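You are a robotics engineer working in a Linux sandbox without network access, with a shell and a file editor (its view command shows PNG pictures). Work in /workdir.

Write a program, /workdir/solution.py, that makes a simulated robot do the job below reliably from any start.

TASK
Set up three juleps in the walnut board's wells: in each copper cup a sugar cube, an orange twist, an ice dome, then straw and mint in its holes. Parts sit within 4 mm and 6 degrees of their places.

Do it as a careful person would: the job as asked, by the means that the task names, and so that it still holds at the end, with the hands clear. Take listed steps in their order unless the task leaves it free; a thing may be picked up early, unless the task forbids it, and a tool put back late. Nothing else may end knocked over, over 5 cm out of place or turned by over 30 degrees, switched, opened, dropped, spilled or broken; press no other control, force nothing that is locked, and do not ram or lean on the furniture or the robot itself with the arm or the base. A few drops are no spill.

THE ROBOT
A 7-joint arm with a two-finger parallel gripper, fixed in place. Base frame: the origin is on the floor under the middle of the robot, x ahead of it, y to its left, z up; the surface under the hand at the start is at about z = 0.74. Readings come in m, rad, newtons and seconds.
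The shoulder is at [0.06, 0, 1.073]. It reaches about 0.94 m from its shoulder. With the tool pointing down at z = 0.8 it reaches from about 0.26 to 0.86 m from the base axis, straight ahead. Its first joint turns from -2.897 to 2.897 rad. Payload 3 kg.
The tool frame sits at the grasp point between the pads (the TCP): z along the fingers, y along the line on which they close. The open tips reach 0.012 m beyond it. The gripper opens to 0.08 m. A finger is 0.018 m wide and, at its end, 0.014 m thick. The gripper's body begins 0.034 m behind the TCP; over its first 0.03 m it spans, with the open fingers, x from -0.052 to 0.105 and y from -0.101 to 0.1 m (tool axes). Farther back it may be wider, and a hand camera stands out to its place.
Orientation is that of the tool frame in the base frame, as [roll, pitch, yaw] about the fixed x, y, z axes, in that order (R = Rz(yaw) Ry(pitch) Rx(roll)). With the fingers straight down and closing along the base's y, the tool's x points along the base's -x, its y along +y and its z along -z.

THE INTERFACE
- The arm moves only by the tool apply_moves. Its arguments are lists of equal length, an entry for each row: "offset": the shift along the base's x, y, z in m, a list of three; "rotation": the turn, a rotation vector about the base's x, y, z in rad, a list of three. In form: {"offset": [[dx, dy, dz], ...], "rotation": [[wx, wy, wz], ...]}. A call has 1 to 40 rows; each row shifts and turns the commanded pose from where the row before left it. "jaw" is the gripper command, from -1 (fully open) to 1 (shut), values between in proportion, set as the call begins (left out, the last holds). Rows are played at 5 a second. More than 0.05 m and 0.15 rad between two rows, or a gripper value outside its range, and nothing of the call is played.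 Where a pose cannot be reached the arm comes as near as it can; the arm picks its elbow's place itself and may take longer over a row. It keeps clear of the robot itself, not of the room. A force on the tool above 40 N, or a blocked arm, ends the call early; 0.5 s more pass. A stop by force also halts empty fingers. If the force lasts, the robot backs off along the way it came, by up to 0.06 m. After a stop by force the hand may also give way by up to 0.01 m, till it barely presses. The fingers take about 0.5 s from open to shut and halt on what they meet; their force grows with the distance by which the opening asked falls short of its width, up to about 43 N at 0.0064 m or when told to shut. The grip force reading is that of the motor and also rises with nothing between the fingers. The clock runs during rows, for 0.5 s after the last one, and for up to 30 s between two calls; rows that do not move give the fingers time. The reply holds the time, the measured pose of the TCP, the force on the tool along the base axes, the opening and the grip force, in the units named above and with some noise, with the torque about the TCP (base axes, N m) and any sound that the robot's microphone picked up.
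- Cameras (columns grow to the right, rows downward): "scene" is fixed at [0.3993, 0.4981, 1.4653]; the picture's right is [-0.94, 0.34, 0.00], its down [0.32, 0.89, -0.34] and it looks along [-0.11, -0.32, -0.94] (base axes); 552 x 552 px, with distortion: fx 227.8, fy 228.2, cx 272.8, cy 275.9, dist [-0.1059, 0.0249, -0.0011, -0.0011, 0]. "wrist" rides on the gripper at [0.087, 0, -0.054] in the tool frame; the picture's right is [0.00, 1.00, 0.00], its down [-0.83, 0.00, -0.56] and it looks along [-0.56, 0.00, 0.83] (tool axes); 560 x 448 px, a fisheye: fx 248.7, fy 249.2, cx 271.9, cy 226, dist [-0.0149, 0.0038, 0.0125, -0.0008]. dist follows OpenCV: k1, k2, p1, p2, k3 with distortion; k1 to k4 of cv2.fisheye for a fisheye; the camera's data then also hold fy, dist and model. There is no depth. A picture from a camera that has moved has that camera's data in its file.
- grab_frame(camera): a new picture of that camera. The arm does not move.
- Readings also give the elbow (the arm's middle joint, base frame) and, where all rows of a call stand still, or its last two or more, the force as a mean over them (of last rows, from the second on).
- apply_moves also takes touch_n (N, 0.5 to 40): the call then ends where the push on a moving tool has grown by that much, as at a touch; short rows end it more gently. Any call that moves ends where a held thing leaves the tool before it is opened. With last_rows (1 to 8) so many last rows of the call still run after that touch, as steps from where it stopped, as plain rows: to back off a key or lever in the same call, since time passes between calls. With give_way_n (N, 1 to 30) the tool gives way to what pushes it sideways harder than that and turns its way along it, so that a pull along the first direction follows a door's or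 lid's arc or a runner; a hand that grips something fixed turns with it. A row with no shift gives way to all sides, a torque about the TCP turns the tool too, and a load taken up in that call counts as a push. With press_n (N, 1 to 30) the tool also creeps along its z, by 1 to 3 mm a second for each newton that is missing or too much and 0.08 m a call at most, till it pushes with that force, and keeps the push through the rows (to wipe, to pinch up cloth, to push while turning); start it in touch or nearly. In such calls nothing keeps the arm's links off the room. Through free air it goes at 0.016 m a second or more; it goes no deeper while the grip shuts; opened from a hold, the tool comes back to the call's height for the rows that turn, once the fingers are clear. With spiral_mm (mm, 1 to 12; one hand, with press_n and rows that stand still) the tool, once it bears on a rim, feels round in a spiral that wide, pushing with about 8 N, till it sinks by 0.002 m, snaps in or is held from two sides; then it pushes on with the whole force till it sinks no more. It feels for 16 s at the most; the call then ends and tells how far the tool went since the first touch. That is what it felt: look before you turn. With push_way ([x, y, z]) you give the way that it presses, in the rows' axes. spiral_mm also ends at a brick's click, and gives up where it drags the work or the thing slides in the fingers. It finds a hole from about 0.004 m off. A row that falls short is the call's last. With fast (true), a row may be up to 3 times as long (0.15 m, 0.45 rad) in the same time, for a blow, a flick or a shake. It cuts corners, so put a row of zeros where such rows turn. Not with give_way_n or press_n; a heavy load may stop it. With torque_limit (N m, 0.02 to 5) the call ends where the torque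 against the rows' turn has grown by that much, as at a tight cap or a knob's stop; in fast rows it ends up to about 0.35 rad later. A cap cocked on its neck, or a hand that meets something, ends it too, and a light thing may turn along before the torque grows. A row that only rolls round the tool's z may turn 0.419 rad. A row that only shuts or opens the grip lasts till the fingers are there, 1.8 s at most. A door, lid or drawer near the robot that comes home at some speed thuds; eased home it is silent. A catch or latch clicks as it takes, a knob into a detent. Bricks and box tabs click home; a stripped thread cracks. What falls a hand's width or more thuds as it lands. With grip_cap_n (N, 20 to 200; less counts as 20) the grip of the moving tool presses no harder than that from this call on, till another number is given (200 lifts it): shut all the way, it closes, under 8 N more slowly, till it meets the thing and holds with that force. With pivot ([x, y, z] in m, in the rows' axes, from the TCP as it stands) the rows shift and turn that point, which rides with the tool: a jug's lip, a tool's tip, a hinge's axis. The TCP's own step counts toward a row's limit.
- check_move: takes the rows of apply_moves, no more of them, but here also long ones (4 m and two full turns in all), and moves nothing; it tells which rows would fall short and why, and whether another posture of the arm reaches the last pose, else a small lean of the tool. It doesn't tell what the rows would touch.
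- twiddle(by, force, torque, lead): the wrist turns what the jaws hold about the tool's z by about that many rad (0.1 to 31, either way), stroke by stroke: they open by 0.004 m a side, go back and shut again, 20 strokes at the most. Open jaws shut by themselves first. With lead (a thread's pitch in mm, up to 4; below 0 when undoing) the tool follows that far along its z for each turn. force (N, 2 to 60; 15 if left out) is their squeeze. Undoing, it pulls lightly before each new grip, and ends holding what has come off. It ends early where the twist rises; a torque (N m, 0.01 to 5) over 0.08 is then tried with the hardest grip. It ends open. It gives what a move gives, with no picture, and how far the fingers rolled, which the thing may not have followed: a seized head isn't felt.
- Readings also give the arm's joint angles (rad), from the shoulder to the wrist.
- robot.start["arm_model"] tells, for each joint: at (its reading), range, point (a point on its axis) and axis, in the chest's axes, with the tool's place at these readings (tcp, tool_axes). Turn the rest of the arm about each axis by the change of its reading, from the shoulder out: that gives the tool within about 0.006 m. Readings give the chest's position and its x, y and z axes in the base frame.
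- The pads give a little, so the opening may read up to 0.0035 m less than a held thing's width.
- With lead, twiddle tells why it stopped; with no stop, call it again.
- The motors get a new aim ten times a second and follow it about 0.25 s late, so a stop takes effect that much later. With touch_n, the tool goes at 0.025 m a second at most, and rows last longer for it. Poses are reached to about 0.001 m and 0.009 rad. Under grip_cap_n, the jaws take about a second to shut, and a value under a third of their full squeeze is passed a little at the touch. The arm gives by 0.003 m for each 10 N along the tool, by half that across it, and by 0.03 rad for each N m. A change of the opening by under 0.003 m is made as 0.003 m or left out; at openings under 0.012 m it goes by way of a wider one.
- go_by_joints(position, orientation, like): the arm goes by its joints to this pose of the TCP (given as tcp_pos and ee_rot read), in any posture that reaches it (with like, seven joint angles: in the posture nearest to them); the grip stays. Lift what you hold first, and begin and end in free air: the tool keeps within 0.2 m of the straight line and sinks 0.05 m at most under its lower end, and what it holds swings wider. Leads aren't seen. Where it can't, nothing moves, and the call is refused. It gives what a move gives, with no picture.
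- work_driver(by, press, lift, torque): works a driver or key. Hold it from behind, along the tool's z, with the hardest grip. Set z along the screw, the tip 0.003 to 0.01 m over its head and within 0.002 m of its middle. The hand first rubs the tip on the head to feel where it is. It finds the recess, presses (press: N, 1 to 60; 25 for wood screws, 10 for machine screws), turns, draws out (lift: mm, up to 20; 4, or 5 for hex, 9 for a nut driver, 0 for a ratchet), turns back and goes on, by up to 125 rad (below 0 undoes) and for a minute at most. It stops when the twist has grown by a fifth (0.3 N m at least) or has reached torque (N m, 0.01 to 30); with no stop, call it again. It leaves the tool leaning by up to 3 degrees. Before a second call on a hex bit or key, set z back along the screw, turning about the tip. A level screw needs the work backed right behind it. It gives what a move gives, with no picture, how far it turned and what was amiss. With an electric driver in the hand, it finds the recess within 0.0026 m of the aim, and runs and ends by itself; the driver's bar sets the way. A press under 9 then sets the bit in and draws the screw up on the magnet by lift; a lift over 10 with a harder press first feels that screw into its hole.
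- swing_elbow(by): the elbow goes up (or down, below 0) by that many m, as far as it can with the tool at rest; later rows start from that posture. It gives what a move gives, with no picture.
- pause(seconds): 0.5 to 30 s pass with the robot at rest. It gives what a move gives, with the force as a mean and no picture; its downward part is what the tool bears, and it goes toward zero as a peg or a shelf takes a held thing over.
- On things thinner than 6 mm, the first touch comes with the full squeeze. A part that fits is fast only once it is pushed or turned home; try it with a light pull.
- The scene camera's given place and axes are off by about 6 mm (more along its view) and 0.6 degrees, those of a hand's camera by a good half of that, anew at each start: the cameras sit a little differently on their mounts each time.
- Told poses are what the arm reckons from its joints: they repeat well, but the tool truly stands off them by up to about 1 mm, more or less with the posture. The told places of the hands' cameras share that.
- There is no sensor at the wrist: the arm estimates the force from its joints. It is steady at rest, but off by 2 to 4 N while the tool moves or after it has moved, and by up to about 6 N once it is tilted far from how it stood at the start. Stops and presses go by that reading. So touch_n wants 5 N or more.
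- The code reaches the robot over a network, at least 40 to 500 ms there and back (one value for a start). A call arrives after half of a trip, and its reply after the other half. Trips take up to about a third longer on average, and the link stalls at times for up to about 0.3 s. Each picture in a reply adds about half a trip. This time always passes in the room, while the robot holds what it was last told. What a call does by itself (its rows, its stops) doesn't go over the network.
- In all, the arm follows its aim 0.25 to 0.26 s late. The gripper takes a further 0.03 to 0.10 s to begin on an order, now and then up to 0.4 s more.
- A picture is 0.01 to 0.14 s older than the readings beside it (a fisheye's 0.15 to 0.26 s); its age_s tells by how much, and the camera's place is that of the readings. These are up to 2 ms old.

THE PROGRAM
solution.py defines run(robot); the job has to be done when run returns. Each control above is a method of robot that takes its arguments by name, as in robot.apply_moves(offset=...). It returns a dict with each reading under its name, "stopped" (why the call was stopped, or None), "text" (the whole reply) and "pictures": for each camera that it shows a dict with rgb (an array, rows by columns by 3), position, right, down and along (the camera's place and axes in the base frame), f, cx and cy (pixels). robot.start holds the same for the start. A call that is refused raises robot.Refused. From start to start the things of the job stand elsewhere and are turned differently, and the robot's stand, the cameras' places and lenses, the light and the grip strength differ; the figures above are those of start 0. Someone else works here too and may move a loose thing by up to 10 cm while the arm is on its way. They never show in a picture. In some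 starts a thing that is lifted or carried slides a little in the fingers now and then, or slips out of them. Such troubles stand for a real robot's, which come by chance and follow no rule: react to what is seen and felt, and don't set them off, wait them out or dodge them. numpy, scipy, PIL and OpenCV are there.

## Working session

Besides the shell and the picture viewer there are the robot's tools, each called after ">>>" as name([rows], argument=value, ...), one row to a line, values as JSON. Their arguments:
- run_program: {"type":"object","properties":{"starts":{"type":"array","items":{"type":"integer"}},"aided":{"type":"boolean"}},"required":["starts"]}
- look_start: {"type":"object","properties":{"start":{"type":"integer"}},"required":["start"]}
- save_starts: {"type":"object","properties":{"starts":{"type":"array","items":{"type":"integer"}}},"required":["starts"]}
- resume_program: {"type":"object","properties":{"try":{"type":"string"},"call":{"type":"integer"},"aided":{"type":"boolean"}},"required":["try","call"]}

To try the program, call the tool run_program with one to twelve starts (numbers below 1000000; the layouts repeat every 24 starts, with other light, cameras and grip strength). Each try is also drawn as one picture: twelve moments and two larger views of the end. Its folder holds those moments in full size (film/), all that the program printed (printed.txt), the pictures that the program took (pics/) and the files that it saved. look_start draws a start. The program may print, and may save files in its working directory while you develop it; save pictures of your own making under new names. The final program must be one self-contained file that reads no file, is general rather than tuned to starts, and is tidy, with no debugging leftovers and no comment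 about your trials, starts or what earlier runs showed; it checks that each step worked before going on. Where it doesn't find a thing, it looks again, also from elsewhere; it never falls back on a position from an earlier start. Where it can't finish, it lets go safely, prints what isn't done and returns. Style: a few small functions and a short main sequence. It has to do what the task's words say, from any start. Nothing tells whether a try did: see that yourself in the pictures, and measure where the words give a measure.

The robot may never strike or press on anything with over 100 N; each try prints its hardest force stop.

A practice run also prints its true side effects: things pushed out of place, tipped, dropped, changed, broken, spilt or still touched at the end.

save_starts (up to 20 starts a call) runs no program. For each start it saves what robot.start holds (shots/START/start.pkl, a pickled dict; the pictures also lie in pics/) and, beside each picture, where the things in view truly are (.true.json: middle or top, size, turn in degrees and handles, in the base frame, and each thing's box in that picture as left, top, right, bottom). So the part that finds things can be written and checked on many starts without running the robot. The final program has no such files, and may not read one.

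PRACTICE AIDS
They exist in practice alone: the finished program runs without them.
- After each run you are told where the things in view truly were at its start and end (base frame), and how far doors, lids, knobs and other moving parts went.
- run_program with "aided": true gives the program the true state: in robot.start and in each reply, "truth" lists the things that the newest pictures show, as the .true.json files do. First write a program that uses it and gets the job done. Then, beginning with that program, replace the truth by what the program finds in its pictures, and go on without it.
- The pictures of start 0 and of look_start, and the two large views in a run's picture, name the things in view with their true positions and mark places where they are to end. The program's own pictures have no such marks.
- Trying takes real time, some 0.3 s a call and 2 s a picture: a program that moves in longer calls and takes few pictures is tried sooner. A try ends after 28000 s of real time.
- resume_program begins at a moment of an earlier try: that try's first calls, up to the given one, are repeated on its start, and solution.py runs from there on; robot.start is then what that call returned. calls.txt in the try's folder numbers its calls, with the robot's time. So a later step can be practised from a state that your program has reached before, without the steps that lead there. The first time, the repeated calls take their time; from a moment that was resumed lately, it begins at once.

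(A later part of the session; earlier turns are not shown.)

```bash
cd /workdir && cat src/f_stick.py src/g_room.py src/h_plan.py
```

```text
# ------------------------------------------------------------------ finding straws and stalks

def leaf(picture):
    return ramp(np.minimum(-1.5 * picture.red - 0.6 * picture.blue, -0.9 * picture.blue + 0.05), 0.08, 0.32)


def soot(picture):
    return ramp(picture.light, -0.6, -1.3) * ramp(picture.red, 0.3, 0.15)


def thin(layer):
    """What is left of a layer without its broad patches."""
    return cv2.morphologyEx(layer, cv2.MORPH_TOPHAT, cv2.getStructuringElement(cv2.MORPH_ELLIPSE, (19, 19)))


def agreed_points(pictures, layers, middle, reach):
    """Points in the room on which the marked pixels of several pictures agree."""
    rng, cloud, levels = np.random.default_rng(0), [], COUNTER + np.arange(0.001, 0.14, 0.002)
    wide = [cv2.dilate(layer, np.ones((2, 2))) for layer in layers]
    for picture, layer in zip(pictures, layers):
        smooth = cv2.GaussianBlur(layer, (0, 0), 1.5)
        crest = (smooth >= cv2.dilate(smooth, np.ones((1, 3)))) | (smooth >= cv2.dilate(smooth, np.ones((3, 1))))
        pixels = np.argwhere(crest & (layer > 0.5) & (picture.free > 0))[:, ::-1]
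        if len(pixels):
            ground = picture.on_level(pixels, COUNTER + 0.03)
            pixels = pixels[np.maximum(np.abs(ground - middle)[:, :2].max(1) - reach,
                                       np.linalg.norm(ground - picture.place, axis=1) - 0.5) < 0.03]
        if len(pixels):
            pixels = rng.permutation(pixels)[:700]
            rays = picture.rays(pixels)[:, None]
            points = picture.place + rays * (levels[:, None] - picture.place[2]) / rays[..., 2:]
            others = [k for k, other in enumerate(pictures) if other is not picture]
            support = blend([pictures[k] for k in others], [wide[k] for k in others], points)
            cloud.append(points[np.arange(len(points)), support.argmax(1)][support.max(1) > 0.45])
    return np.vstack(cloud + [np.zeros((0, 3))])


def straight_runs(cloud, most=8):
    """Stretches of a stick's length that a cloud covers well, as their middle and direction."""
    rng, runs, cloud = np.random.default_rng(0), [], thinned(cloud, 0.002)
    while len(cloud) > 10 and len(runs) < most:
        best = (0, None)
        for a in cloud[rng.integers(len(cloud), size=150)]:
            near = cloud[np.linalg.norm(cloud - a, axis=1) < 0.1] - a
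            ways = unit(rng.permutation(near[np.linalg.norm(near, axis=1) > 0.03])[:30])
            along = ways @ near.T
            close = (near ** 2).sum(1) - along ** 2 < 0.0025 ** 2
            for k in np.argsort(-close.sum(1))[:6]:
                covered = len(np.unique(np.round(along[k, close[k]] / 0.004)))
                if covered > best[0]:
                    best = (covered, near[close[k]] + a)
        if best[0] < 9:
            break
        middle = best[1].mean(0)
        way = np.linalg.svd(best[1] - middle, full_matrices=False)[2][0]
        runs.append((middle, way))
        along = (cloud - middle) @ way
        cloud = cloud[(np.linalg.norm(cloud - middle - np.outer(along, way), axis=1) > 0.007) | (abs(along) > 0.1)]
    return runs


def fit_line(pictures, layers, start, end, radius):
    """Fits a stretch of a stick to the stripes that it makes in the pictures; tells the share that was met."""
    share = 0.0
    for reach in (0.005, 0.003):
        way, steps = unit(end - start), np.linspace(0, 1, 24)[:, None]
        points, span, marks = start + steps * (end - start), np.arange(-40, 41) * (reach + 2 * radius) / 40, []
        stripe = np.where(np.abs(span) < radius, 1.0, -1.0)[np.abs(span) < 2 * radius]
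        for picture, layer in zip(pictures, layers):
            across = unit(np.cross(way, points - picture.place))
            pixels, weight = picture.view_of(points[:, None] + span[:, None] * across[:, None])
            slant = np.linalg.norm(np.cross(way, unit(points - picture.place)), axis=1)
            match = ndimage.correlate1d(picture.at(layer, pixels), 2 * stripe / len(stripe), mode="nearest")
            match[:, np.abs(span) > reach] = -1.0
            crest = np.maximum(match - 0.7 * match.max(1, keepdims=True), 0.0) + 1e-9
            spot = points + across * (crest @ span / crest.sum(1))[:, None]
            normal = unit(np.cross(way, spot - picture.place))
            marks.append(np.c_[steps, normal, (normal * spot).sum(1), weight.min(1) * slant ** 2, match.max(1)])
        marks = np.vstack(marks)
        step, normal, level = marks[:, :1], marks[:, 1:4], marks[:, 4]
        weight, clear = marks[:, 5] / (marks[:, 5].max() + 1e-9), ramp(marks[:, 6], 0.15, 0.45)
        rows = np.c_[(1 - step) * normal, step * normal]
        ends = prior = np.r_[start, end]
        for _ in range(8):
            gap = (rows @ ends - level) / 0.0006
            trust = weight * clear / (1 + gap ** 2)
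            ends = prior + np.linalg.solve((rows.T * trust) @ rows + 0.01 * np.eye(6), (rows.T * trust) @ (level - rows @ prior))
        start, end = ends[:3], ends[3:]
        share = (weight * clear * (np.abs(gap) < 2)).sum() / (weight.sum() + 1e-9)
    return start, end, share


def line_end(pictures, layers, guess, way, reach):
    """Where a stripe that runs along way stops, near the guess, and how sharply."""
    span = np.arange(-reach, reach, 0.0004)
    profile = blend(pictures, layers, guess + np.outer(span, way))
    drop = -ndimage.gaussian_filter1d(profile, 5.0, order=1, mode="nearest")
    return guess + span[drop.argmax()] * way, drop.max() * 12.5


def fit_mint(pictures, middle, way):
    """The stalk whose stem runs through middle."""
    layers, span = [leaf(p) for p in pictures], np.arange(-0.11, 0.11, 0.002)
    line = middle + np.outer(span, way)
    green = [ramp(-1.5 * p.red - 0.6 * p.blue, 0.12, 0.3) for p in pictures]
    bulk = ndimage.gaussian_filter1d(blend(pictures, green, line[:, None] + ring_round(way, 0.007)).mean(1), 2.5)
    core, options = blend(pictures, layers, line), []
    for side in (1, -1):
        behind = side * (span[:, None] - span)
        stem = (behind > 0.015) & (behind < CROWN)
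        score = np.minimum(bulk, 0.6) + 0.2 * bulk + (stem * (core - bulk)).sum(1) / 47
        options.append((score.max(), side, score.argmax()))
    _, side, at = max(options)
    low, high, share = fit_line(pictures, layers, line[at] - 0.1 * side * way, line[at] - 0.022 * side * way, STEM_RADIUS)
    way = unit(high - low)
    foot, sharp = line_end(pictures, layers, low - 0.011 * way, -way, 0.008)
    if sharp < 0.3:
        foot = low + (0.1 - CROWN) * way
    return Part(MINT, foot, bearing(way), way, quality=share * (bulk[at] > 0.3))


def find_mint(pictures, middle, reach):
    cloud = agreed_points(pictures, [thin(leaf(p)) for p in pictures], middle, reach + 0.06)
    return sure([fit_mint(pictures, *run) for run in straight_runs(cloud)], 0.42)


def fit_straw(pictures, middle, way):
    """The straw that runs through middle, measured from its upper end."""
    layers, way = [soot(p) for p in pictures], way * np.sign(way[2] + 1e-9)
    low, high, _ = fit_line(pictures, layers, middle - 0.025 * way, middle + 0.025 * way, STRAW_RADIUS)
    way = unit(high - low)
    line = (low + high) / 2 + np.outer(np.arange(-0.02, 0.11, 0.002), way)
    stripe = blend(pictures, layers, line) - blend(pictures, layers, line[:, None] + ring_round(way, 0.009)).mean(1)
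    top = line[np.argmax(np.cumsum(stripe - 0.25))]
    low, high, share = fit_line(pictures, layers, top - 0.08 * way, top - 0.008 * way, STRAW_RADIUS)
    way = unit(high - low)
    top, _ = line_end(pictures, layers, high + 0.008 * way, way, 0.012)
    foot = top - STICK * way
    if way[2] > 0.95 and abs(foot[2] - COUNTER - 0.012) < 0.014:
        return Part(STRAW, foot + (COUNTER + 0.006 - foot[2]) * way, way=way, quality=share)
    return Part(STRAW, foot, way=way, quality=0.0)


def find_straws(pictures, middle, reach):
    cloud = agreed_points(pictures, [thin(soot(p)) for p in pictures], middle, reach)
    return sure([fit_straw(pictures, *run) for run in straight_runs(cloud)], 0.6)


def stain(kind, picture):
    return leaf(picture) if kind is MINT else soot(picture)


def fit_planted(kind, pictures, seat):
    """The straw or stalk that stands in a dome's hole."""
    layers = [stain(kind, picture) for picture in pictures]
    rises = np.linspace(0.006, 0.034 if kind is MINT else 0.062, 8)[:, None]
    trials = np.stack(np.meshgrid(*[np.linspace(-1, 1, count) for count in (7, 7, 1, 13, 13, 1)]), -1).reshape(-1, 1, 6)
    lines = seat + HOLE_DEPTH * UP + trials[..., :3] * [0.0045, 0.0045, 0] + rises * (UP + trials[..., 3:] * [0.16, 0.16, 0])
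    line = lines[blend(pictures, [cv2.GaussianBlur(layer, (0, 0), 2) for layer in layers], lines).mean(1).argmax()]
    low, high, share = fit_line(pictures, layers, line[0], line[-1], kind.outline[0][1])
    way = unit(high - low)
    return Part(kind, low + way * (seat[2] - low[2]) / way[2], way=way, quality=share)


def fit_held(picture, kind, pose):
    """The straw or stalk that hangs from the fingers about at this pose, measured by its free end."""
    layers, radius = [stain(kind, picture)], kind.outline[0][1]
    length = pose.inverse()(picture.tool.p)[2]
    low, high, share = fit_line([picture], layers, pose(0.008 * UP), pose((length - 0.03) * UP), radius)
    way = unit(high - low)
    end, sharp = line_end([picture], layers, low - 0.008 * way, -way, 0.025)
    lens = picture.place + radius * unit(np.cross(way, np.cross(end - picture.place, way)))
    top, ray = high + 0.03 * way - lens, unit(end - picture.place)
    foot = lens + ray * (ray @ top + np.sqrt(max((ray @ top) ** 2 - top @ top + length ** 2, 0.0)))
    return hung(kind, pose, foot, lens + top, share * (sharp > 0.3))


def still_shows(picture, part):
    """Tells whether a picture from just over a part shows it where it is thought to be."""
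    kind = part.kind
    if kind in (STRAW, MINT):
        line = part.pose(np.outer(np.linspace(0.06, 0.115, 12), UP))
        return blend([picture], [cv2.dilate(stain(kind, picture), np.ones((7, 7)))], line).mean() > 0.5
    if part.way[2] < 0.9:
        return True
    seen, least = {CUP: lambda: (fit_cup([picture], part.pose(CUP_HEIGHT * UP)), 0.55),
                   DOME: lambda: (fit_dome([picture], part.pose(HOLE_HEIGHT * UP), part.yaw), 0.6),
                   CUBE: lambda: (fit_cube([picture], part.pose(CUBE_SIDE * UP)), 0.6),
                   TWIST: lambda: (fit_twist([picture], part.pose(TWIST_TOP * UP)), 0.35)}[kind]()
    return seen.quality > least and apart(seen.foot, part.foot) < 0.004


FINDERS = {BOARD.name: find_boards, CUP.name: find_cups, CUBE.name: find_cubes, TWIST.name: find_twists,
           DOME.name: find_domes, STRAW.name: find_straws, MINT.name: find_mint}


def find(kind, pictures, middle, reach, **where):
    """The things of a kind that the pictures show within reach of a place, the best seen first."""
    return [part for part in FINDERS[kind.name](pictures, middle, reach, **where) if apart(part.middle, middle) < reach]


# ------------------------------------------------------------------ what stands on the counter

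class Pair:
    """The heights that two pictures, taken side by side from one level, show by stereo."""
    CELL, LEVEL, RANGE = 0.0013, COUNTER - 0.012, 128

    def __init__(self, a, b):
        self.lens, base = a.place, apart(a.place, b.place)
        along = heading(bearing(b.place - a.place))
        self.axes = self.CELL * np.array([np.cross(UP, along), along])
        self.corner = at_height(a.place, self.LEVEL) - np.array([277, 231 + self.RANGE]) @ self.axes
        rows, columns = np.indices((554, 540 + self.RANGE), np.int16)
        plane = np.dstack([rows, columns]) @ np.float32(self.axes) + np.float32(self.corner)
        spots = [picture.pixels(plane) for picture in (a, b)]
        lift = np.uint8(np.clip(110 * np.sqrt(np.arange(256) / 50), 0, 255))
        left, right = (lift[picture.at(picture.rgb, at)] for picture, at in zip((a, b), spots))
        matcher = cv2.StereoSGBM_create(0, self.RANGE, 5, P1=300, P2=2400, disp12MaxDiff=1, uniquenessRatio=10,
                                        speckleWindowSize=60, speckleRange=2, mode=cv2.STEREO_SGBM_MODE_SGBM_3WAY)
        shift = np.float32(matcher.compute(left, right)) / 16
        free = [cv2.erode(p.at(p.free, at), np.ones((7, 7))) > 0 for p, at in zip((a, b), spots)]
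        known = (shift > 0) & free[0] & free[1][rows, np.clip(columns - np.int16(shift), 0, columns)]
        points = plane + (np.float32(self.lens) - plane) * (shift / (float(base / self.CELL) + shift))[..., None]
        self.rise = np.float16(np.where(known, points[..., 2] - COUNTER, np.nan))
        raised = points[..., 2] > COUNTER + 0.012
        self.points = thinned(np.vstack([points[::2, ::2][(known & raised)[::2, ::2]],
                                         points[::12, ::12][(known & ~raised)[::12, ::12]]]), 0.003)

    def gap(self, points):
        """How far below the points the surface is seen, along the lines of sight; nan where unknown."""
        spot = self.lens + (points - self.lens) * ((self.LEVEL - self.lens[2]) / (points[:, 2:] - self.lens[2]))
        cells = np.round(self.axes @ (spot - self.corner).T / self.CELL ** 2)
        return points[:, 2] - COUNTER - ndimage.map_coordinates(np.float32(self.rise), cells, order=0, cval=np.nan)


def surfaces(pictures):
    """Points on the counter and on what stands there, where the stereo pairs of a row of pictures agree."""
    pairs = [Pair(a, b) for a, b in zip(pictures, pictures[1:])
             if 0.03 < apart(a.place, b.place) < 0.12 and abs(a.place[2] - b.place[2]) < 0.004]
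    kept = []
    for points in np.array_split(thinned(np.vstack([pair.points for pair in pairs]), 0.003), 8):
        gaps = np.array([pair.gap(points) for pair in pairs])
        agree, through = (np.abs(gaps) < 0.005).sum(0), (gaps > 0.012).sum(0)
        kept.append(points[(agree >= 3) & (agree > 0.8 * through)])
    return np.vstack(kept)


def plain_marble(pictures, middle):
    """A map of where the counter shows bright and without colour."""
    return blend(pictures, (ramp(p.light, -0.75, -0.45) * ramp(np.hypot(p.red, p.blue), 0.2, 0.12) for p in pictures),
                 Grid(middle, Relief.REACH, 0.004).points(COUNTER))


def hand_skin(width):
    """Points on the fingers, the gripper's body, the camera and the wrist, in the tool frame."""
    boxes = [([-0.021, -0.102, -0.044], [0.021, 0.102, -0.034], 0.005),
             ([-0.032, -0.104, -0.1], [0.032, 0.104, -0.042], 0.006),
             ([-0.052, -0.021, -0.085], [0.11, 0.021, -0.041], 0.006)]
    for side in (-1, 1):
        for back, front, thick in ((0.002, FINGERTIP, 0.015), (-0.01, 0.002, 0.02), (-0.034, -0.01, 0.026)):
            boxes.append(([-PAD[0], side * width / 2, back], [PAD[0], side * (width / 2 + thick), front], 0.004))
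    wrist = [radius * circle(40) - back * UP for back, radius in zip(np.arange(0.1, 0.3, 0.01), [0.047] * 5 + [0.062] * 15)]
    return np.vstack([box_skin(*box) for box in boxes] + wrist)


class Relief:
    """The height of everything on the counter, to keep the hand and its load clear of it."""
    REACH = 0.8
    MARGINS = (0.0, 0.003, 0.006, 0.010, 0.016)
    FINES = (12.0, 3.0, 1.2, 0.5, 0.2)

    def __init__(self, points, plain, parts, middle, far):
        self.grid = Grid(middle, self.REACH, 0.002)
        self.counter = cv2.morphologyEx(self.drawn(points), cv2.MORPH_CLOSE, self.disc(0.02)) > 0
        self.counter &= cv2.resize(plain, self.counter.shape) > 0.5
        own = cv2.dilate(self.drawn(np.vstack([part.pose(skin(part.kind)) for part in parts])), self.disc(0.011))
        dish = self.drawn(np.array([part.pose(0.025 * UP) for part in parts if part.kind in (CUBE, TWIST)]).reshape(-1, 3))
        dish = cv2.dilate(dish, self.disc(0.05))
        self.taken = (dish > 0) | (own > COUNTER + 0.06)
        points = points[points[:, 2] > np.maximum(np.maximum(own + 0.015, dish), COUNTER + 0.018)[self.cells(points)]]
        area = self.patch_area(points)
        cards = points[((points - middle) @ far > 0.15) & (points[:, 2] > COUNTER + 0.045) & (area > 0.002)][::3]
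        self.fixed = self.drawn(points[area > 0.00012])
        for rise in np.arange(0, 0.22, 0.005):  # the tops of the leaning cards lie too near the camera for stereo
            higher = cards + rise * (UP + np.tan(np.radians(30)) * far)
            self.fixed = np.maximum(self.fixed, self.drawn(higher[higher[:, 2] < 1.01]))
        self.fixed = cv2.dilate(self.fixed, np.ones((2, 2)))
        self.stand(parts)

    def patch_area(self, points):
        """The area of the connected patch that each point belongs to. Tiny patches are noise."""
        patches = cv2.morphologyEx(np.uint8(self.drawn(points) > 0), cv2.MORPH_CLOSE, np.ones((3, 3)))
        labels = cv2.connectedComponents(patches)[1]
        return np.bincount(labels.ravel())[labels[self.cells(points)]] * self.grid.cell ** 2

    def disc(self, radius):
        size = 2 * int(np.ceil(radius / self.grid.cell)) + 1
        return cv2.getStructuringElement(cv2.MORPH_ELLIPSE, (size, size))

    def cells(self, points):
        cells = np.clip(np.round(self.grid.cells(points)).astype(int), 0, self.grid.size - 1)
        return cells[..., 1], cells[..., 0]

    def drawn(self, points):
        image = np.zeros((self.grid.size, self.grid.size), np.float32)
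        np.maximum.at(image, self.cells(points), points[:, 2].astype(np.float32))
        return image

    def stand(self, parts):
        """Takes these parts as standing among the fixed things."""
        heights = np.maximum(self.fixed, self.drawn(np.vstack([part.pose(skin(part.kind)) for part in parts])))
        self.ceilings = [cv2.dilate(heights, self.disc(margin)) + margin for margin in self.MARGINS]
        return self

    def fine(self, points):
        """A cost that grows as the points come near to anything, or to what stands above them."""
        if points[:, 2].min() < COUNTER + 0.001:
            return np.inf
        cells = self.cells(points)
        depths = [(ceiling[cells] - points[:, 2]).max() for ceiling in self.ceilings]
        return sum(fine * (0.3 + 0.7 * ramp(depth, 0, 0.015)) for fine, depth in zip(self.FINES, depths) if depth > 0)

    def open_spots(self):
        """Places on the bare counter, those with the most room round them first."""
        def room(blocked):
            return cv2.distanceTransform(np.uint8(~blocked), cv2.DIST_L2, 5) * self.grid.cell

        level = np.minimum(room(~self.counter), room(self.taken | (self.ceilings[0] > 0)))
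        return self.grid.peaks(np.minimum(level, 0.09) + 0.2 * np.minimum(room(self.ceilings[0] > COUNTER + 0.04), 0.2)
                               + 0.01 * level, 0.06, 0.02, COUNTER, most=60)

    def headroom(self, points):
        """How far the points have to be raised to pass over everything."""
        return (np.maximum(self.ceilings[-1][self.cells(points)], COUNTER + 0.03) - points[:, 2]).max()


# ------------------------------------------------------------------ choosing a grip

def tips(pose):
    """The corners of the fingertips, seen along the line on which they close."""
    return pose([[-PAD[0], 0, FINGERTIP], [PAD[0], 0, FINGERTIP]])


def grasp_on(kind, tilt, yaw):
    """The tool's pose in a part's frame. Leaves, and things taken aslant, are held nearer to the fingertips."""
    return Pose(kind.grip * UP, facing(yaw, tilt)).backed(0.004 * (kind is MINT or abs(tilt) > 0.5))


def crown_grasps(stalk):
    """Tool poses that take a lying stalk by its leaves from any side, with the fingers beside its stem."""
    crown, poses = stalk.pose(CROWN * UP), []
    for yaw in ALL_ROUND:
        across, along = -stalk.way @ heading(yaw), abs(stalk.way @ heading(yaw + np.pi / 2)) + 1e-6
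        aside = max(0.0, PAD[0] + 0.002 + (STEM_RADIUS - np.hypot(0.010 * along, 0.016 * across) * abs(across)) / along)
        for tilt in (0.0, 0.25, -0.25, 0.5, -0.5):
            pose = Pose(crown - np.sign(across) * aside * heading(yaw), facing(yaw, tilt))
            poses.append(pose.shifted(UP * (crown[2] - 0.011 - tips(pose)[:, 2].min())))
    return poses


def parting(kind):
    """The opening that lets go of a part."""
    return kind.opening if kind in (CUP, DOME, MINT) else kind.width + 0.005


def release_pose(kind, seat, grasp):
    """The tool's pose for letting go of a part over its seat, the fingertips just clear of the cup or the straw."""
    pose = seat @ grasp
    if kind in (CUP, STRAW) or (kind is MINT and abs(pose.R[:, 0] @ seat.R[:, 0]) > 0.99):
        return pose
    top = seat.p[2] + (STICK + 0.003 if kind is MINT else CUP_HEIGHT - kind.seat[2] + 0.0015)
    return pose.shifted(UP * (top - tips(pose)[:, 2].min()))


def sight_line(grasp):
    """Points between the camera and the foot of a held stick, in the tool frame."""
    return np.linspace(LENS, grasp.inverse()(0.03 * UP), 40)[:-4]


class Planner:
    """Weighs tool poses by the room round the hand and by the arm's reach."""
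    LIMIT = 11.0

    def __init__(self, joints, relief):
        self.joints, self.relief, self.shunned = joints, relief, []

    def cost(self, pose, hand):
        lean = np.arccos(np.clip(-pose.R[2, 2], -1, 1))
        if lean > 1.55:
            return np.inf
        failed = sum(np.linalg.norm(pose.p - other.p) < 0.012 and np.abs(pose.R - other.R).max() < 0.4
                     for other in self.shunned)
        return max(self.relief.fine(pose(hand)), self.relief.fine(pose.backed(0.04)(hand))) + 0.3 * lean ** 2 + 3 * failed

    def strain(self, pose, rise):
        """The cost of reaching a pose, and the same pose this much higher, with the arm."""
        postures = []
        for near in (pose, pose.backed(0.03), pose.shifted(rise * UP)):
            postures.append(self.joints.solve(near))
            if postures[-1] is None:
                return np.inf
        forearm = self.joints.forearm(postures[0])
        return self.relief.fine(forearm) + 0.3 * self.relief.fine(forearm - 0.03 * UP) + 2 * ramp(postures[0][3], 0.8, 0.5)

    def costs(self, poses, hand, rise=0.025, within=4.0):
        """The cost of each pose; those out of reach, and those much worse than the best, count as impossible."""
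        costs, best = np.array([self.cost(pose, hand) for pose in poses]), np.inf
        for k in np.argsort(costs):
            costs[k] += self.strain(poses[k], rise) if costs[k] < min(self.LIMIT, best + within) else np.inf
            best = min(best, costs[k])
        return np.where(costs < self.LIMIT, costs, np.inf)

    def best(self, poses, opening):
        """The least cost among the poses, and the pose that has it."""
        costs = self.costs(poses, hand_skin(opening), within=0.0)
        return costs.min(), poses[costs.argmin()]

    def grasp(self, part, seat, at_pick, at_seat):
        """The cost of the best way to take a part to its seat, the grasp, and the seat's turn that goes with it,
        given what else stands about at either end."""
        kind, best = part.kind, (np.inf, None, 0.0)
        yaws, rise = np.array(kind.sides), 0.07 if kind in (DOME, STRAW, MINT) else 0.025
        spin = np.abs(wrap(yaws[:, None] - yaws))
        alike = np.abs(wrap(spin, 2 * np.pi / kind.turns)) < 1e-6
        turning = np.where(alike, 0.0 if kind.turns == ROUND else 0.3 * (spin > 0.1), np.inf)
        picking, seating = self.among(at_pick), self.among(at_seat)
        for rank, tilt in enumerate(kind.tilts):
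            grasps = [grasp_on(kind, tilt, yaw) for yaw in yaws]
            if 0.15 * rank < best[0]:
                pick = picking.costs([part.pose @ grasp for grasp in grasps], hand_skin(kind.opening)) + 0.15 * rank
                if pick.min() < best[0]:
                    hand = np.vstack([hand_skin(parting(kind))] + [sight_line(grasps[0])] * (kind is MINT))
                    total = pick[:, None] + turning + seating.costs([release_pose(kind, seat, g) for g in grasps], hand, rise)
                    i, j = np.unravel_index(total.argmin(), total.shape)
                    best = min(best, (total[i, j], grasps[i], yaws[j] - yaws[i]), key=lambda option: option[0])
        return best

    def among(self, parts):
        """A planner for which these parts stand about."""
        planner = copy(self)
        planner.relief = copy(self.relief).stand(parts)
        return planner
```

```bash
cd /workdir && cat src/i_hand.py src/j_count.py
```

```text
# ------------------------------------------------------------------ moving, looking and gripping

class Trouble(Exception):
    """Something that keeps a step from going as planned."""


class Missing(Trouble):
    """A trouble that another go at the step wouldn't mend."""


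class Hand(Arm):
    """The arm with its camera and its load. It keeps clear of what its relief holds."""

    def __init__(self, robot):
        super().__init__(robot)
        self.mount, self.white, self.relief = np.zeros(6), None, None
        self.load = self.held = None
        self.sights, self.dice = [], np.random.default_rng(0)

    def shape(self):
        """Points on the hand and its load, in the tool frame."""
        load = [self.held(skin(self.load.kind, 0.004))] if self.load else []
        return np.vstack([hand_skin(self.width)] + load)

    def headroom(self, pose, shape):
        return self.relief.headroom(pose(shape)) if self.relief else 0.0

    def holds(self, kind):
        """A straw is held too lightly for the grip force to tell; the camera checks on that."""
        return abs(self.width - kind.width) < 0.004 and (self.squeeze > 3 or kind is STRAW)

    def check_load(self):
        if self.load and not self.holds(self.load.kind):
            raise Trouble(f"a {self.load.kind.name} slipped from the fingers")

    def go(self, *poses, **options):
        arrived = self.move(*poses, **options)
        self.check_load()
        if not arrived:
            raise Trouble("the arm was stopped on its way")

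    def within_reach(self, pose):
        """The pose, drawn towards the middle of the arm's range as far as it has to be."""
        way = heading(self.joints.azimuth(pose.p)) * np.sign(0.55 - apart(pose.p, self.joints.shoulder))
        nearer = (pose.shifted(pull * way) for pull in np.arange(0, 0.3, 0.015))
        return next((near for near in nearer if self.joints.solve(near) is not None), pose)

    def pass_over(self, goal):
        """Goes to a pose, over whatever stands in the way; tells whether the joints could follow."""
        shape, path = self.shape(), [self.aim] + self.steps(self.aim, goal, 0.015)
        rises, way = [self.headroom(pose, shape) for pose in path], []
        if max(rises) > 0.001:
            level = max(pose.p[2] + max(rise, 0.0) for pose, rise in zip(path, rises))
            way = [self.within_reach(Pose(at_height(end.p, level), end.R)) for end in (self.aim, self.aim, goal, goal)]
        arrived = self.move(*way, goal, goal, goal, goal)
        self.check_load()
        if self.stopped:
            raise Trouble("the arm met something on its way")
        return arrived

    def aloft(self, pose):
        """A pose like this one, high over the counter and at an easy reach."""
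        return self.within_reach(Pose(at_height(self.joints.shoulder, 1.09) + 0.47 * heading(self.joints.azimuth(pose.p)),
                                      pose.R))

    def travel(self, goal):
        """Goes to a pose; where the arm has wound itself up on the way, it unwinds high over the counter."""
        if self.pass_over(goal) and self.joints.swivel(self.q) < 0.5 and abs(self.q[0]) < 2.6:
            return
        if self.pass_over(self.aloft(self.aim)) or self.pose.p[2] > 0.97:
            self.by_joints(self.aloft(goal))
        if not self.pass_over(goal):
            raise Trouble("the arm couldn't get to a place")

    def frame(self):
        self.rest()
        self.check_load()
        data = self.robot.grab_frame(camera="wrist")["pictures"]["wrist"]
        self.sights.append((self.pose.R, told_axes(data)))
        return data, self.pose, self.width

    def snap(self):
        """A picture, with the tool's pose as the camera's data tell it, which is finer than the arm's reading."""
        data, pose, width = self.frame()
        tool = Pose(pose.p, told_axes(data).T @ tool_from_camera(self.sights)[0])
        return Picture(data, tool, width, self.mount, self.white)

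    def level(self, axes):
        """Rocks the wrist until it comes to rest along these axes, more exactly than it can be told to."""
        goal = Pose(self.aim.p, tool_from_camera(self.sights)[1] @ axes)
        for slack in np.linspace(0.0006, 0.0012, 300):
            if (np.linalg.norm(self.pose.R[:, 2] - goal.R[:, 2]) < slack + 0.0004
                    and np.linalg.norm(self.snap().tool.R[:, 2] - axes[:, 2]) < slack):
                return
            self.go(Pose(goal.p, turn(self.dice.uniform(-0.04, 0.04, 3)) @ goal.R), goal)

    def settle(self, goal, slack=0.0004):
        """Nudges the load until its foot stands over the goal's, making up for the play in the joints."""
        for allowed in np.linspace(slack, 2 * slack, 16):
            miss = goal.p - (self.pose @ self.held).p
            if np.hypot(*miss[:2]) < allowed:
                return
            self.go(self.aim.shifted(np.clip(0.8 * miss, -0.002, 0.002) * [1, 1, 0]))

    def viewpoint(self, lens, yaw, tilt):
        """The pose that takes the camera to a place, or as near as the arm and the things on the counter let it."""
        azimuth, shape = self.joints.azimuth(lens), self.shape()
        yaw = azimuth + np.clip(0.8 + wrap(yaw - azimuth - 0.8), -1.85, 3.45)
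        way = heading(azimuth) * np.sign(0.55 - apart(lens, self.joints.shoulder))
        for pull, lean in product(np.arange(0, 0.3, 0.02), (0.0, 0.15, 0.3)):
            R = turn(lean * np.cross(UP, way)) @ facing(yaw, tilt)
            pose = Pose(lens + pull * way - R @ LENS, R)
            pose = pose.shifted(UP * max(self.headroom(pose, shape), 0.0))
            if self.joints.solve(pose) is not None:
                return pose
        return self.aim

    def look(self, lens, yaw, tilt=0.0):
        self.travel(self.viewpoint(lens, yaw, tilt))
        return self.snap()

    def look_round(self, spot, yaw, height=0.16, spread=0.3):
        """Three pictures of a spot from above, facing along yaw unless another way gets nearer."""
        best = (np.inf, [])
        for aside in (0.0, 0.5 * np.pi, -0.5 * np.pi, np.pi):
            lenses = spot + height * (UP + spread * np.array([[-1.1, 1, 0], [-1.1, -1, 0], [0.4, 0, 0]])
                                      @ turn((yaw + aside) * UP).T)
            poses = [self.viewpoint(lens, yaw + aside, -0.15) for lens in lenses]
            miss = sum(2 * apart(pose(LENS), lens) + 0.5 * (pose(LENS) - lens)[2] for pose, lens in zip(poses, lenses))
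            best = min(best, (miss + 0.01 * abs(aside), poses), key=lambda option: option[0])
            if best[0] < 0.03:
                break
        pictures = []
        for pose in best[1]:
            self.travel(pose)
            pictures.append(self.snap())
        return pictures

    def pinch_lightly(self, kind):
        """The jaws stop only roughly where asked, so they close to a straw's own width until they happen to bite."""
        for spare in np.linspace(0.0004, 0.0, 25):
            self.open(kind.pinch + spare)
            self.go(self.aim, self.aim, self.aim)
            if self.squeeze > 1.1:
                return True
            self.open(kind.opening - 0.003)
        return False

    def grip(self, part, grasp):
        """Closes on a part and works out how it sits between the pads."""
        if part.kind is STRAW:
            caught = self.pinch_lightly(STRAW)
        else:
            self.open(part.kind.pinch)
            self.go(self.aim)
            caught = self.holds(part.kind)
        if not caught:
            raise Trouble(f"the fingers missed a {part.kind.name}")
        off = self.snap().tool.inverse() @ part.pose @ grasp
        self.load = part
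        self.held = Pose(off.p * [1, 0, 1], turn(turn_vector(off.R) * [0, 1, 0])) @ grasp.inverse()

    def release(self):
        """Lets go, and draws the fingers back. A stalk is first loosened, so that it can't fall sideways."""
        part, self.load = self.load, None
        part.pose = self.pose @ self.held
        if part.kind is MINT:
            self.open(self.width + 0.0012, rows=4)
        self.open(parting(part.kind))
        self.go(self.aim, self.aim.backed(0.04), stride=0.015)


# ------------------------------------------------------------------ knowing the counter

class Counter:
    """The board, the parts that lie loose, and those that have been put in their places."""

    def __init__(self, hand, middle, far):
        self.hand, self.middle, self.far = hand, middle, far
        self.board, self.loose, self.placed = None, [], [{}, {}, {}]
        self.planner = None

    def things(self, *but):
        placed = [part for well in self.placed for part in well.values()]
        return [part for part in [self.board, *self.loose, *placed] if part not in but]

    def refresh(self):
        self.hand.relief.stand(self.things(self.hand.load))

    def host(self, kind, well):
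        """What carries a part of this kind, or None while that is missing."""
        return self.board if kind is CUP else self.placed[well].get(DOME if kind in (STRAW, MINT) else CUP)

    def seat(self, kind, well):
        host = self.host(kind, well)
        axes = turn((host if host.kind is DOME else self.board).yaw * UP)
        return Pose(host.foot + axes @ (np.array(kind.seat) + [(kind is CUP) * (well - 1) * WELL_PITCH, 0, 0]), axes)

    def plan(self, part, seat, host=None):
        """The cost of taking a part to a seat, the grasp, and the turn of the seat that goes with it."""
        open_host = host if part.kind in (CUBE, TWIST, DOME) else None
        return self.planner.grasp(part, seat, self.things(part), self.things(part, open_host))

    def choose(self, poses, part):
        """The cost of the best of the tool's poses at a part, and that pose."""
        return self.planner.among(self.things(part)).best(poses, part.kind.opening)

    def note(self, kind, pictures, middle, reach):
        """Replaces what was known of a kind's loose parts round a place by what the pictures show."""
        placed = [well[kind] for well in self.placed if kind in well]
        kept = [part for part in self.loose if part.kind is kind and apart(part.middle, middle) >= reach]
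        seen = [part.face(self.far - np.pi / 2) if kind in (CUBE, TWIST, DOME) else part
                for part in find(kind, pictures, middle, reach)
                if all(np.linalg.norm(part.middle - other.middle) > 0.015 for other in placed + kept)]
        self.loose = [part for part in self.loose if part.kind is not kind] + (seen + kept)[:3 - len(placed)]

    def look_about(self, kind, spot):
        """Looks for the loose parts of a kind round a place where one has got to."""
        self.hand.open(0.06)
        pictures = self.hand.look_round(at_height(spot, COUNTER), self.hand.joints.split(self.hand.aim)[1], 0.28)
        self.note(kind, pictures, spot, 0.17)
        self.refresh()

    def sweep(self, shift=0.0):
        """Pictures of the whole working area, taken in rows."""
        far, left = heading(self.far), heading(self.far + np.pi / 2)
        rows = ((-0.21, np.linspace(0.32, -0.38, 11), 0.0), (-0.03, np.linspace(-0.38, 0.32, 11), 0.0),
                (0.1, np.linspace(0.26, -0.3, 9), np.pi))
        return [self.hand.look(self.middle + (depth + shift + 0.02 * (-1) ** k) * far + side * left + 1.07 * UP,
                               self.far + yaw, -0.25)
                for depth, sides, yaw in rows for k, side in enumerate(sides)]

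    def search(self, kinds, pictures):
        for kind in kinds:
            self.note(kind, pictures, self.middle - 0.1 * heading(self.far) - 0.03 * heading(self.far + np.pi / 2), 0.45)


def overview(hand, shift):
    """Frames from high over the counter, all round the front of the robot."""
    frames = []
    for azimuth, radius, yaw in ((-0.1, 0.42, 0), (0.15, 0.55, 0.7), (0.4, 0.45, 0), (0.6, 0.58, -0.7),
                                 (0.85, 0.45, 0), (1.05, 0.58, 0.7), (1.35, 0.45, 0)):
        lens = at_height(hand.joints.shoulder, 1.14) + (radius + shift) * heading(azimuth)
        hand.travel(hand.viewpoint(lens, azimuth + yaw, -0.15))
        frames.append(hand.frame())
    return frames


def survey(hand):
    """Measures the camera's mount, then finds the parts and all that stands round them."""
    for shift in (0.0, 0.06, -0.05):
        frames = overview(hand, shift)
        hand.white = white_of([frame[0] for frame in frames])
        pictures = [Picture(*frame, hand.mount, hand.white) for frame in frames]
        hand.mount = calibrate(pictures)
        domes = np.array([dome.foot for dome in find(DOME, pictures, np.array([0.45, 0.3, 0.0]), 0.55)[:3]])
        if len(domes) >= 2:
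            break
    else:
        raise Trouble("the ice domes are nowhere to be seen")
    middle = at_height(domes.mean(0), 0.0)
    row = np.linalg.svd((domes - domes.mean(0))[:, :2])[2][0]
    counter = Counter(hand, middle, bearing(middle) + wrap(bearing(row) + np.pi / 2 - bearing(middle), np.pi))
    for shift in (0.0, -0.05):
        pictures = counter.sweep(shift)
        boards = find(BOARD, pictures, middle - 0.12 * heading(counter.far), 0.4)
        if boards:
            break
    else:
        raise Trouble("the board is nowhere to be seen")
    counter.board = boards[0].face(counter.far - np.pi / 2)
    counter.search(KINDS[1:], pictures)
    hand.relief = Relief(surfaces(pictures), plain_marble(pictures, middle), counter.things(), middle,
                         heading(counter.far))
    counter.planner = Planner(hand.joints, hand.relief)
    return counter
```

```bash
cd /workdir && cat src/k_job.py; cat dev.py ed.py
```

```text
# ------------------------------------------------------------------ taking a part

def look_closely(counter, part, yaw):
    """Measures a loose part from near by; raises Trouble if it isn't where it was."""
    hand, kind = counter.hand, part.kind
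    hand.open(max(kind.opening, 0.05))
    pictures = hand.look_round(part.middle + 0.04 * UP * (kind in (CUP, DOME, STRAW)), yaw, 0.2 if kind is MINT else 0.16)
    seen = [other for other in find(kind, pictures, part.middle, 0.02)
            if np.linalg.norm(other.middle - part.middle) < 0.006 and other.way @ part.way > 0.99]
    if not seen:
        counter.look_about(kind, part.middle)
        raise Trouble(f"a {kind.name} isn't where it was")
    spin = turn_vector(seen[0].pose.R.T @ part.pose.R)[2]
    part.pose = seen[0].pose.spun(spin - wrap(spin, 2 * np.pi / max(kind.turns, 2)) * (kind.turns != ROUND))


def approach(hand, part, grasp):
    hand.open(part.kind.opening)
    hand.travel((part.pose @ grasp).backed(0.04))
    hand.raise_elbow()


def take(counter, part, grasp):
    """Goes the last way to a part, grips it and lifts it."""
    hand, goal = counter.hand, part.pose @ grasp
    try:
        if not hand.feel(goal) and np.linalg.norm(hand.pose.p - goal.p) > 0.003:
            raise Trouble(f"the fingers met something beside a {part.kind.name}")
        hand.grip(part, grasp)
    except Trouble:
        counter.planner.shunned.append(goal)
        hand.open(part.kind.opening)
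        hand.move(goal.backed(0.04), stride=0.015)
        raise
    counter.refresh()
    hand.go(hand.aim.shifted(0.008 * UP), hand.aim.shifted((0.03 if part.kind in (CUP, DOME) else 0.05) * UP), stride=0.015)


def fetch(counter, part, grasp):
    """Looks at a loose part and takes it, if it still lies there when the hand arrives."""
    hand = counter.hand
    for _ in range(2):
        look_closely(counter, part, hand.joints.split(part.pose @ grasp)[1])
        approach(hand, part, grasp)
        if still_shows(hand.snap(), part):
            break
    take(counter, part, grasp)
    hand.snap()


def showings(hand, pose):
    """Tool poses, turned like this one, that show the foot of the load against bare marble; the nearest first."""
    low, shape = pose.R @ hand.held(0.015 * UP), hand.shape()
    sight = low - pose.R @ LENS
    for spot in sorted(hand.relief.open_spots()[:14], key=lambda spot: apart(spot, pose.p)):
        nears = (Pose(spot + sight * height / sight[2] - low, pose.R) for height in (0.05, 0.08, 0.12))
        yield from islice((near for near in nears
                           if hand.headroom(near, shape) <= 0 and hand.joints.solve(near) is not None), 1)


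def measure_load(hand, pose):
    """Finds out how a cup, straw or stalk hangs from the fingers while the tool is turned like this pose."""
    kind = hand.load.kind
    for near in islice(chain([pose] * (kind is MINT), showings(hand, pose)), 4):
        hand.travel(near)
        picture = hand.snap()
        guess = picture.tool @ hand.held
        seen = fit_held_cup(picture, guess) if kind is CUP else fit_held(picture, kind, guess)
        if seen.quality > 0.65:
            hand.held = picture.tool.inverse() @ seen.pose
            return
    raise Trouble(f"a {kind.name} doesn't hang as it should")


def set_down(counter, pose):
    """Lowers the load to a pose on the counter and leaves it there."""
    hand = counter.hand
    goal = pose @ hand.held.inverse()
    goal = goal.shifted(UP * max(COUNTER + 0.003 - tips(goal)[:, 2].min(), 0.0))
    hand.travel(goal.shifted(0.04 * UP))
    hand.feel(goal)
    hand.release()
    counter.refresh()


def put_back(counter):
    """Takes the load back to where it came from."""
    hand, part = counter.hand, counter.hand.load
    if part.kind in (STRAW, MINT) and part.way[2] > 0.9:
        thread_in(hand, part.pose)
        hand.release()
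    else:
        set_down(counter, part.pose)


def lay_out(counter, stalk, seat):
    """Lays a stalk that is hard to get at on the bare counter, so that it can be taken from there to its seat."""
    hand = counter.hand
    cost, pose = counter.choose(crown_grasps(stalk), stalk)
    if cost == np.inf:
        raise Trouble("a mint stalk is out of reach")
    grasp, level = stalk.pose.inverse() @ pose, heading(bearing(stalk.way))
    flat = turn(swing(stalk.way, unit(level + 0.11 * UP))) @ stalk.pose.R
    for spot, yaw in product(hand.relief.open_spots()[:12], ALL_ROUND[::3]):
        laid = Part(MINT, spot)
        laid.pose = Pose(spot + 0.004 * UP - 0.07 * turn(yaw * UP) @ level, turn(yaw * UP) @ flat)
        if (hand.relief.fine(laid.pose(skin(MINT, 0.004)) + 0.005 * UP) < 0.1
                and counter.choose([laid.pose @ grasp], stalk)[0] < 1.0 and counter.plan(laid, seat)[0] < 1.5):
            break
    else:
        raise Trouble("there is no room to lay a mint stalk out")
    fetch(counter, stalk, grasp)
    set_down(counter, laid.pose)
    counter.note(MINT, hand.look_round(stalk.middle, hand.joints.split(hand.aim)[1], 0.22), stalk.middle, 0.06)
    counter.refresh()


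# ------------------------------------------------------------------ putting a part in its place

def over(hand, seat, height):
    """The tool's pose that holds its load this high over where it is let go."""
    return release_pose(hand.load.kind, seat, hand.held.inverse()).shifted(height * UP)


def set_in(hand, seat):
    """Lowers a cup into its well, or a dome into its cup."""
    kind = hand.load.kind
    height = 0.014 if kind is CUP else 0.048
    for _ in range(2 if kind is CUP else 1):
        if kind is CUP:
            measure_load(hand, over(hand, seat, 0.0))
        hand.travel(over(hand, seat, height + 0.012))
        hand.snap()
        hand.go(over(hand, seat, height))
        hand.settle(seat)
        hand.feel(hand.aim.shifted(-height * UP))
        hand.snap()
        if hand.pose.p[2] - over(hand, seat, 0.0).p[2] < 0.005:
            return
        hand.go(hand.aim.shifted(0.02 * UP))
    raise Trouble(f"a {kind.name} caught on a rim")


def drop_in(hand, seat):
    """Holds a cube or twist just over its cup; a cube so level that it won't tumble as it lands."""
    hand.travel(over(hand, seat, 0.02))
    hand.snap()
    hand.go(over(hand, seat, 0.009))
    if hand.load.kind is CUBE:
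        hand.level(over(hand, seat, 0.0).R)
    hand.feel(hand.aim.shifted(over(hand, seat, 0.0).p - hand.pose.p))
    hand.snap()


def thread_in(hand, seat):
    """Feeds a straw or stalk into its hole, having measured how it hangs from the fingers."""
    kind, mouth = hand.load.kind, seat.p[2] + HOLE_DEPTH
    for aside in 0.001 * np.vstack([np.zeros((2, 3)), circle(4)]):
        measure_load(hand, over(hand, seat, 0.09))
        height = mouth + 0.006 - (over(hand, seat, 0.0) @ hand.held).p[2]
        hand.travel(over(hand, seat, height + 0.012))
        hand.go(over(hand, seat, height))
        hand.settle(seat.shifted(aside))
        hand.snap()
        hand.feel(hand.aim.shifted(-height * UP))
        hand.snap()
        if hand.pose.p[2] - over(hand, seat, 0.0).p[2] < 0.008:
            return
        hand.held = hand.held.shifted((mouth - (hand.pose @ hand.held).p[2]) * hand.held.R[:, 2])
        hand.go(hand.aim.shifted(0.018 * UP))
    raise Trouble(f"a {kind.name} doesn't find its hole")


def stand_up(counter, stalk, seat):
    """Takes a stalk from above, and leans it from the middle of its hole's floor on the wall away from the straw."""
    hand = counter.hand
    sides = [stalk.pose @ grasp_on(MINT, 0.0, bearing(seat.R[:, 0]) - stalk.yaw + yaw) for yaw in (0.0, np.pi)]
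    cost, pose = counter.choose(sides, stalk)
    if cost == np.inf:
        raise Trouble("there is no room to stand a mint stalk up")
    grasp = stalk.pose.inverse() @ pose
    approach(hand, stalk, grasp)
    take(counter, stalk, grasp)
    stalk.pose = seat.spun(stalk.yaw - bearing(seat.R[:, 0]))
    thread_in(hand, stalk.pose)
    leaning = Pose(seat.p, turn(swing(UP, seat.R @ [-0.0015, 0, HOLE_DEPTH])) @ stalk.pose.R)
    hand.go(hand.aim.shifted(0.003 * UP), (leaning @ hand.held.inverse()).shifted(0.003 * UP), stride=0.004)
    hand.settle(seat)
    hand.go(hand.aim.shifted(UP * (seat.p[2] - 0.0003 - (hand.pose @ hand.held).p[2])))
    hand.snap()
    hand.release()


def deliver(counter, part, seat):
    hand, kind = counter.hand, part.kind
    (set_in if kind in (CUP, DOME) else drop_in if kind in (CUBE, TWIST) else thread_in)(hand, seat)
    hand.release()
    part.pose = seat


def bring(counter, kind, well):
    """Takes the handiest loose part of a kind to its seat at a well."""
    seat = counter.seat(kind, well)
    if not any(part.kind is kind for part in counter.loose):
        counter.search([kind], counter.sweep(-0.03))
    plans = [(*counter.plan(part, seat, counter.host(kind, well)), part) for part in counter.loose if part.kind is kind]
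    if not plans:
        raise Missing(f"no {kind.name} can be found")
    cost, grasp, spin, part = min(plans, key=lambda option: option[0])
    if kind is MINT and cost > 3.5:
        stalk = min((option[3] for option in plans), key=lambda stalk: counter.choose(crown_grasps(stalk), stalk)[0])
        if cost == np.inf or counter.choose(crown_grasps(stalk), stalk)[0] < cost - 1:
            return lay_out(counter, stalk, seat)
    if cost == np.inf:
        raise Missing(f"a {kind.name} is out of reach")
    fetch(counter, part, grasp)
    deliver(counter, part, seat.spun(spin))
    counter.loose.remove(part)
    counter.placed[well][kind] = part
    counter.refresh()


def reseat(counter, part, seat):
    """Lifts a cup, dome or straw that sits badly, and puts it in again."""
    cost, grasp, spin = counter.plan(part, seat)
    if cost == np.inf:
        raise Missing(f"a {part.kind.name} sits badly and is out of reach")
    approach(counter.hand, part, grasp)
    take(counter, part, grasp)
    deliver(counter, part, seat.spun(spin))


# ------------------------------------------------------------------ checking and setting right

def inspect(counter, kind, well):
    """The part as it stands at its seat, or None."""
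    hand, seat = counter.hand, counter.seat(kind, well)
    hand.open(max(hand.width, 0.06))
    if kind in (STRAW, MINT):
        yaws = counter.board.yaw + np.array([0.25, 0.75, 1.25, 1.75]) * np.pi
        yaws = sorted(yaws, key=lambda yaw: wrap(yaw - hand.joints.azimuth(seat.p) - 0.8))
        stick = fit_planted(kind, [hand.look(seat.p + 0.195 * UP - 0.1 * heading(yaw), yaw, 0.3) for yaw in yaws], seat.p)
        return stick if stick.quality > 0.6 else None
    if kind in (CUBE, TWIST):
        cup = counter.host(kind, well)
        seen = fit_in_cup(kind, hand.look_round(cup.pose(0.015 * UP), counter.board.yaw + np.pi / 2, 0.14, 0.06), cup, seat)
        return seen if seen.quality > (0.7 if kind is CUBE else 0.0) else None
    pictures = hand.look_round(seat(kind.outline[-1][0] * UP), hand.joints.split(hand.aim)[1], 0.14)
    return next(iter(find(kind, pictures, seat.p, 0.025, floor=seat.p[2])), None)


def error(part, seat):
    """How far a part is from its seat, as a share of the 4 mm and 6 degrees that are allowed."""
    turned = 0.0 if part.kind.turns == ROUND else wrap(part.yaw - bearing(seat.R[:, 0]), 2 * np.pi / part.kind.turns)
    return max(np.linalg.norm(part.foot - seat.p) / 0.004, apart(part.middle, seat.p) / 0.004,
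               np.hypot(turned, np.arccos(min(part.way[2], 1.0))) / np.radians(6))


def check(counter, kind, well):
    """Looks at a part that has been put in; tells whether it is in its place, and else tries to set it right."""
    part, seat = counter.placed[well][kind], counter.seat(kind, well)
    seen = inspect(counter, kind, well)
    if not seen:
        del counter.placed[well][kind]
        counter.look_about(kind, seat.p)
        raise Trouble(f"a {kind.name} didn't arrive in its place")
    if kind is TWIST:
        return True
    part.pose = seen.face(counter.board.yaw).pose if kind.turns != ROUND else seen.pose
    counter.refresh()
    if kind is CUBE or error(part, seat) < (0.98 if kind is MINT else 0.7):
        return True
    (stand_up if kind is MINT else reseat)(counter, part, seat)
    return False


def recover(counter, kind, well):
    """Frees the hand after a trouble, and finds out where its load has got to."""
    hand, part = counter.hand, counter.hand.load
    if part and hand.holds(part.kind):
        with suppress(Trouble):
            return put_back(counter)
    if hand.load:
        spot, hand.load = hand.pose.p, None
        hand.open(parting(part.kind))
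        hand.move(hand.aim.backed(0.04))
        if part in counter.loose and apart(spot, counter.seat(kind, well).p) < 0.03:
            counter.loose.remove(part)
            counter.placed[well][kind] = part
        elif part in counter.loose:
            counter.loose.remove(part)
            counter.look_about(kind, spot)


def fit(counter, kind, well):
    """Brings a part of a kind to its place at a well; tells whether it is there."""
    troubled = False
    for _ in range(14):
        try:
            if troubled:
                troubled = False
                recover(counter, kind, well)
            if kind not in counter.placed[well]:
                bring(counter, kind, well)
            elif check(counter, kind, well):
                return True
        except Trouble as trouble:
            print(trouble)
            troubled = True
            if isinstance(trouble, Missing):
                break
    return False


def run(robot):
    hand = Hand(robot)
    counter = survey(hand)
    steps = list(product((CUP, CUBE, TWIST, DOME), (2, 1, 0))) + [(kind, well) for well in (2, 1, 0) for kind in (STRAW, MINT)]
    for kind, well in steps:
        if not (counter.host(kind, well) and fit(counter, kind, well)):
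            print(f"not done: the {kind.name} of julep {well + 1}")
    hand.travel(Pose(at_height(counter.board.foot, 1.1), facing(counter.far)))
    hand.snap()
import glob,pickle,time,sys
exec(''.join(open(f).read() for f in sorted(glob.glob('/workdir/src/*.py'))))
COUNTER=0.74
def loadset(s,mount=None):
    d=pickle.load(open(f'/workdir/data/s{s}.pkl','rb'))
    if mount is None:
        try: mount=pickle.load(open('/workdir/data/mounts.pkl','rb'))[s]
        except Exception: mount=np.zeros(6)
    white=white_of([v['pic'] for v in d['views']])
    P=[Picture(v['pic'],Pose(v['p'],v['R']),v['width'],mount,white) for v in d['views']]
    return P,d
def truth(d,name): return [t for t in d['truth'] if name in t['name']]
def save(f,im): cv2.imwrite('/workdir/v/'+f,np.clip(im,0,255).astype(np.uint8)[...,::-1] if im.ndim==3 else np.clip(im,0,255).astype(np.uint8))
def tile(ims,cols):
    ims=list(ims)
    while len(ims)%cols: ims.append(np.zeros_like(ims[0]))
    return np.vstack([np.hstack(ims[i:i+cols]) for i in range(0,len(ims),cols)])
np.set_printoptions(linewidth=170,suppress=True,precision=2)
class Run:
    def __init__(s,name):
        s.dir=glob.glob(f'/workdir/runs/{name}*')[0] if '_' not in name else '/workdir/runs/'+name
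        s.L=pickle.load(open(s.dir+'/log.pkl','rb')); s.F=s.L['frames']
        names=sorted(glob.glob(s.dir+'/pics/*_wrist.png'),key=lambda n:int(n.split('/')[-1].split('_')[0]))[1:]
        for f,n in zip(s.F,names): f['file']=n
    def rgb(s,f): return cv2.imread(f['file'])[...,::-1]
    def pic(s,f): return Picture({**f['cam'],'rgb':s.rgb(f)},Pose(f['p'],f['R']),f['width'],s.L['mount'],s.L['white'])
    def sel(s,tag=None,kind=None,well=None): return [f for f in s.F if (tag is None or f['tag']==tag) and (kind is None or f['step'] and kind in f['step'][0]) and (well is None or f['step'] and f['step'][1]==well)]
def label(im,t):
    im=np.ascontiguousarray(im).astype(np.uint8); cv2.putText(im,str(t),(3,13),0,0.45,(255,255,0),1); return im
NM={'cup':CUP,'cube':CUBE,'twist':TWIST,'dome':DOME,'straw':STRAW,'mint':MINT,'board':BOARD}
def true_part(t):
    k=next((k for n,k in NM.items() if n in t['name'] and 'block' not in t['name']),None)
    if k is None: return None
    return Part(k,np.array(t['centre'])-UP*(k.outline[-1][0]/2 if k.outline else 0.011),np.radians(t['yaw']))
def relief_of(r):
    rel=Relief.__new__(Relief); rel.grid=Grid(r.L['middle'],0.8,0.002); rel.fixed=r.L['fixed']; return rel
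import os
def scene(s):
    f=f'/workdir/data/scene{s}.pkl'
    if os.path.exists(f): d=pickle.load(open(f,'rb'))
    else:
        r=Run(sorted(os.path.basename(os.path.dirname(x)) for x in glob.glob(f'/workdir/runs/*_start{s}/log.pkl'))[-1])
        P=[r.pic(f) for f in r.F if not f['step']][-31:]; o,n=r.L['middle'],r.L['far']; mid=o-0.1*heading(n)-0.03*heading(n+np.pi/2)
        parts=[(k.name,f.pose.p,f.pose.R) for k in KINDS for f in find(k,P,mid,0.45)[:3]]
        d=dict(o=o,n=n,parts=parts,points=surfaces(P),plain=plain_marble(P,o),start=r.L['start']); pickle.dump(d,open(f,'wb'))
    parts=[]
    for name,p,R in d['parts']:
        q=Part([k for k in KINDS if k.name==name][0],p); q.pose=Pose(p,R); parts.append(q)
    return d,parts
def sub(f,a,b,n=1):
    f='/workdir/src/'+f if '/' not in f else f
    s=open(f).read(); assert a in s,(f,a); open(f,'w').write(s.replace(a,b,n))
def cut(f,a,b,new=''):
    f='/workdir/src/'+f if '/' not in f else f
    s=open(f).read(); i=s.index(a); j=s.index(b,i+1) if b else len(s); open(f,'w').write(s[:i]+new+s[j:])
```

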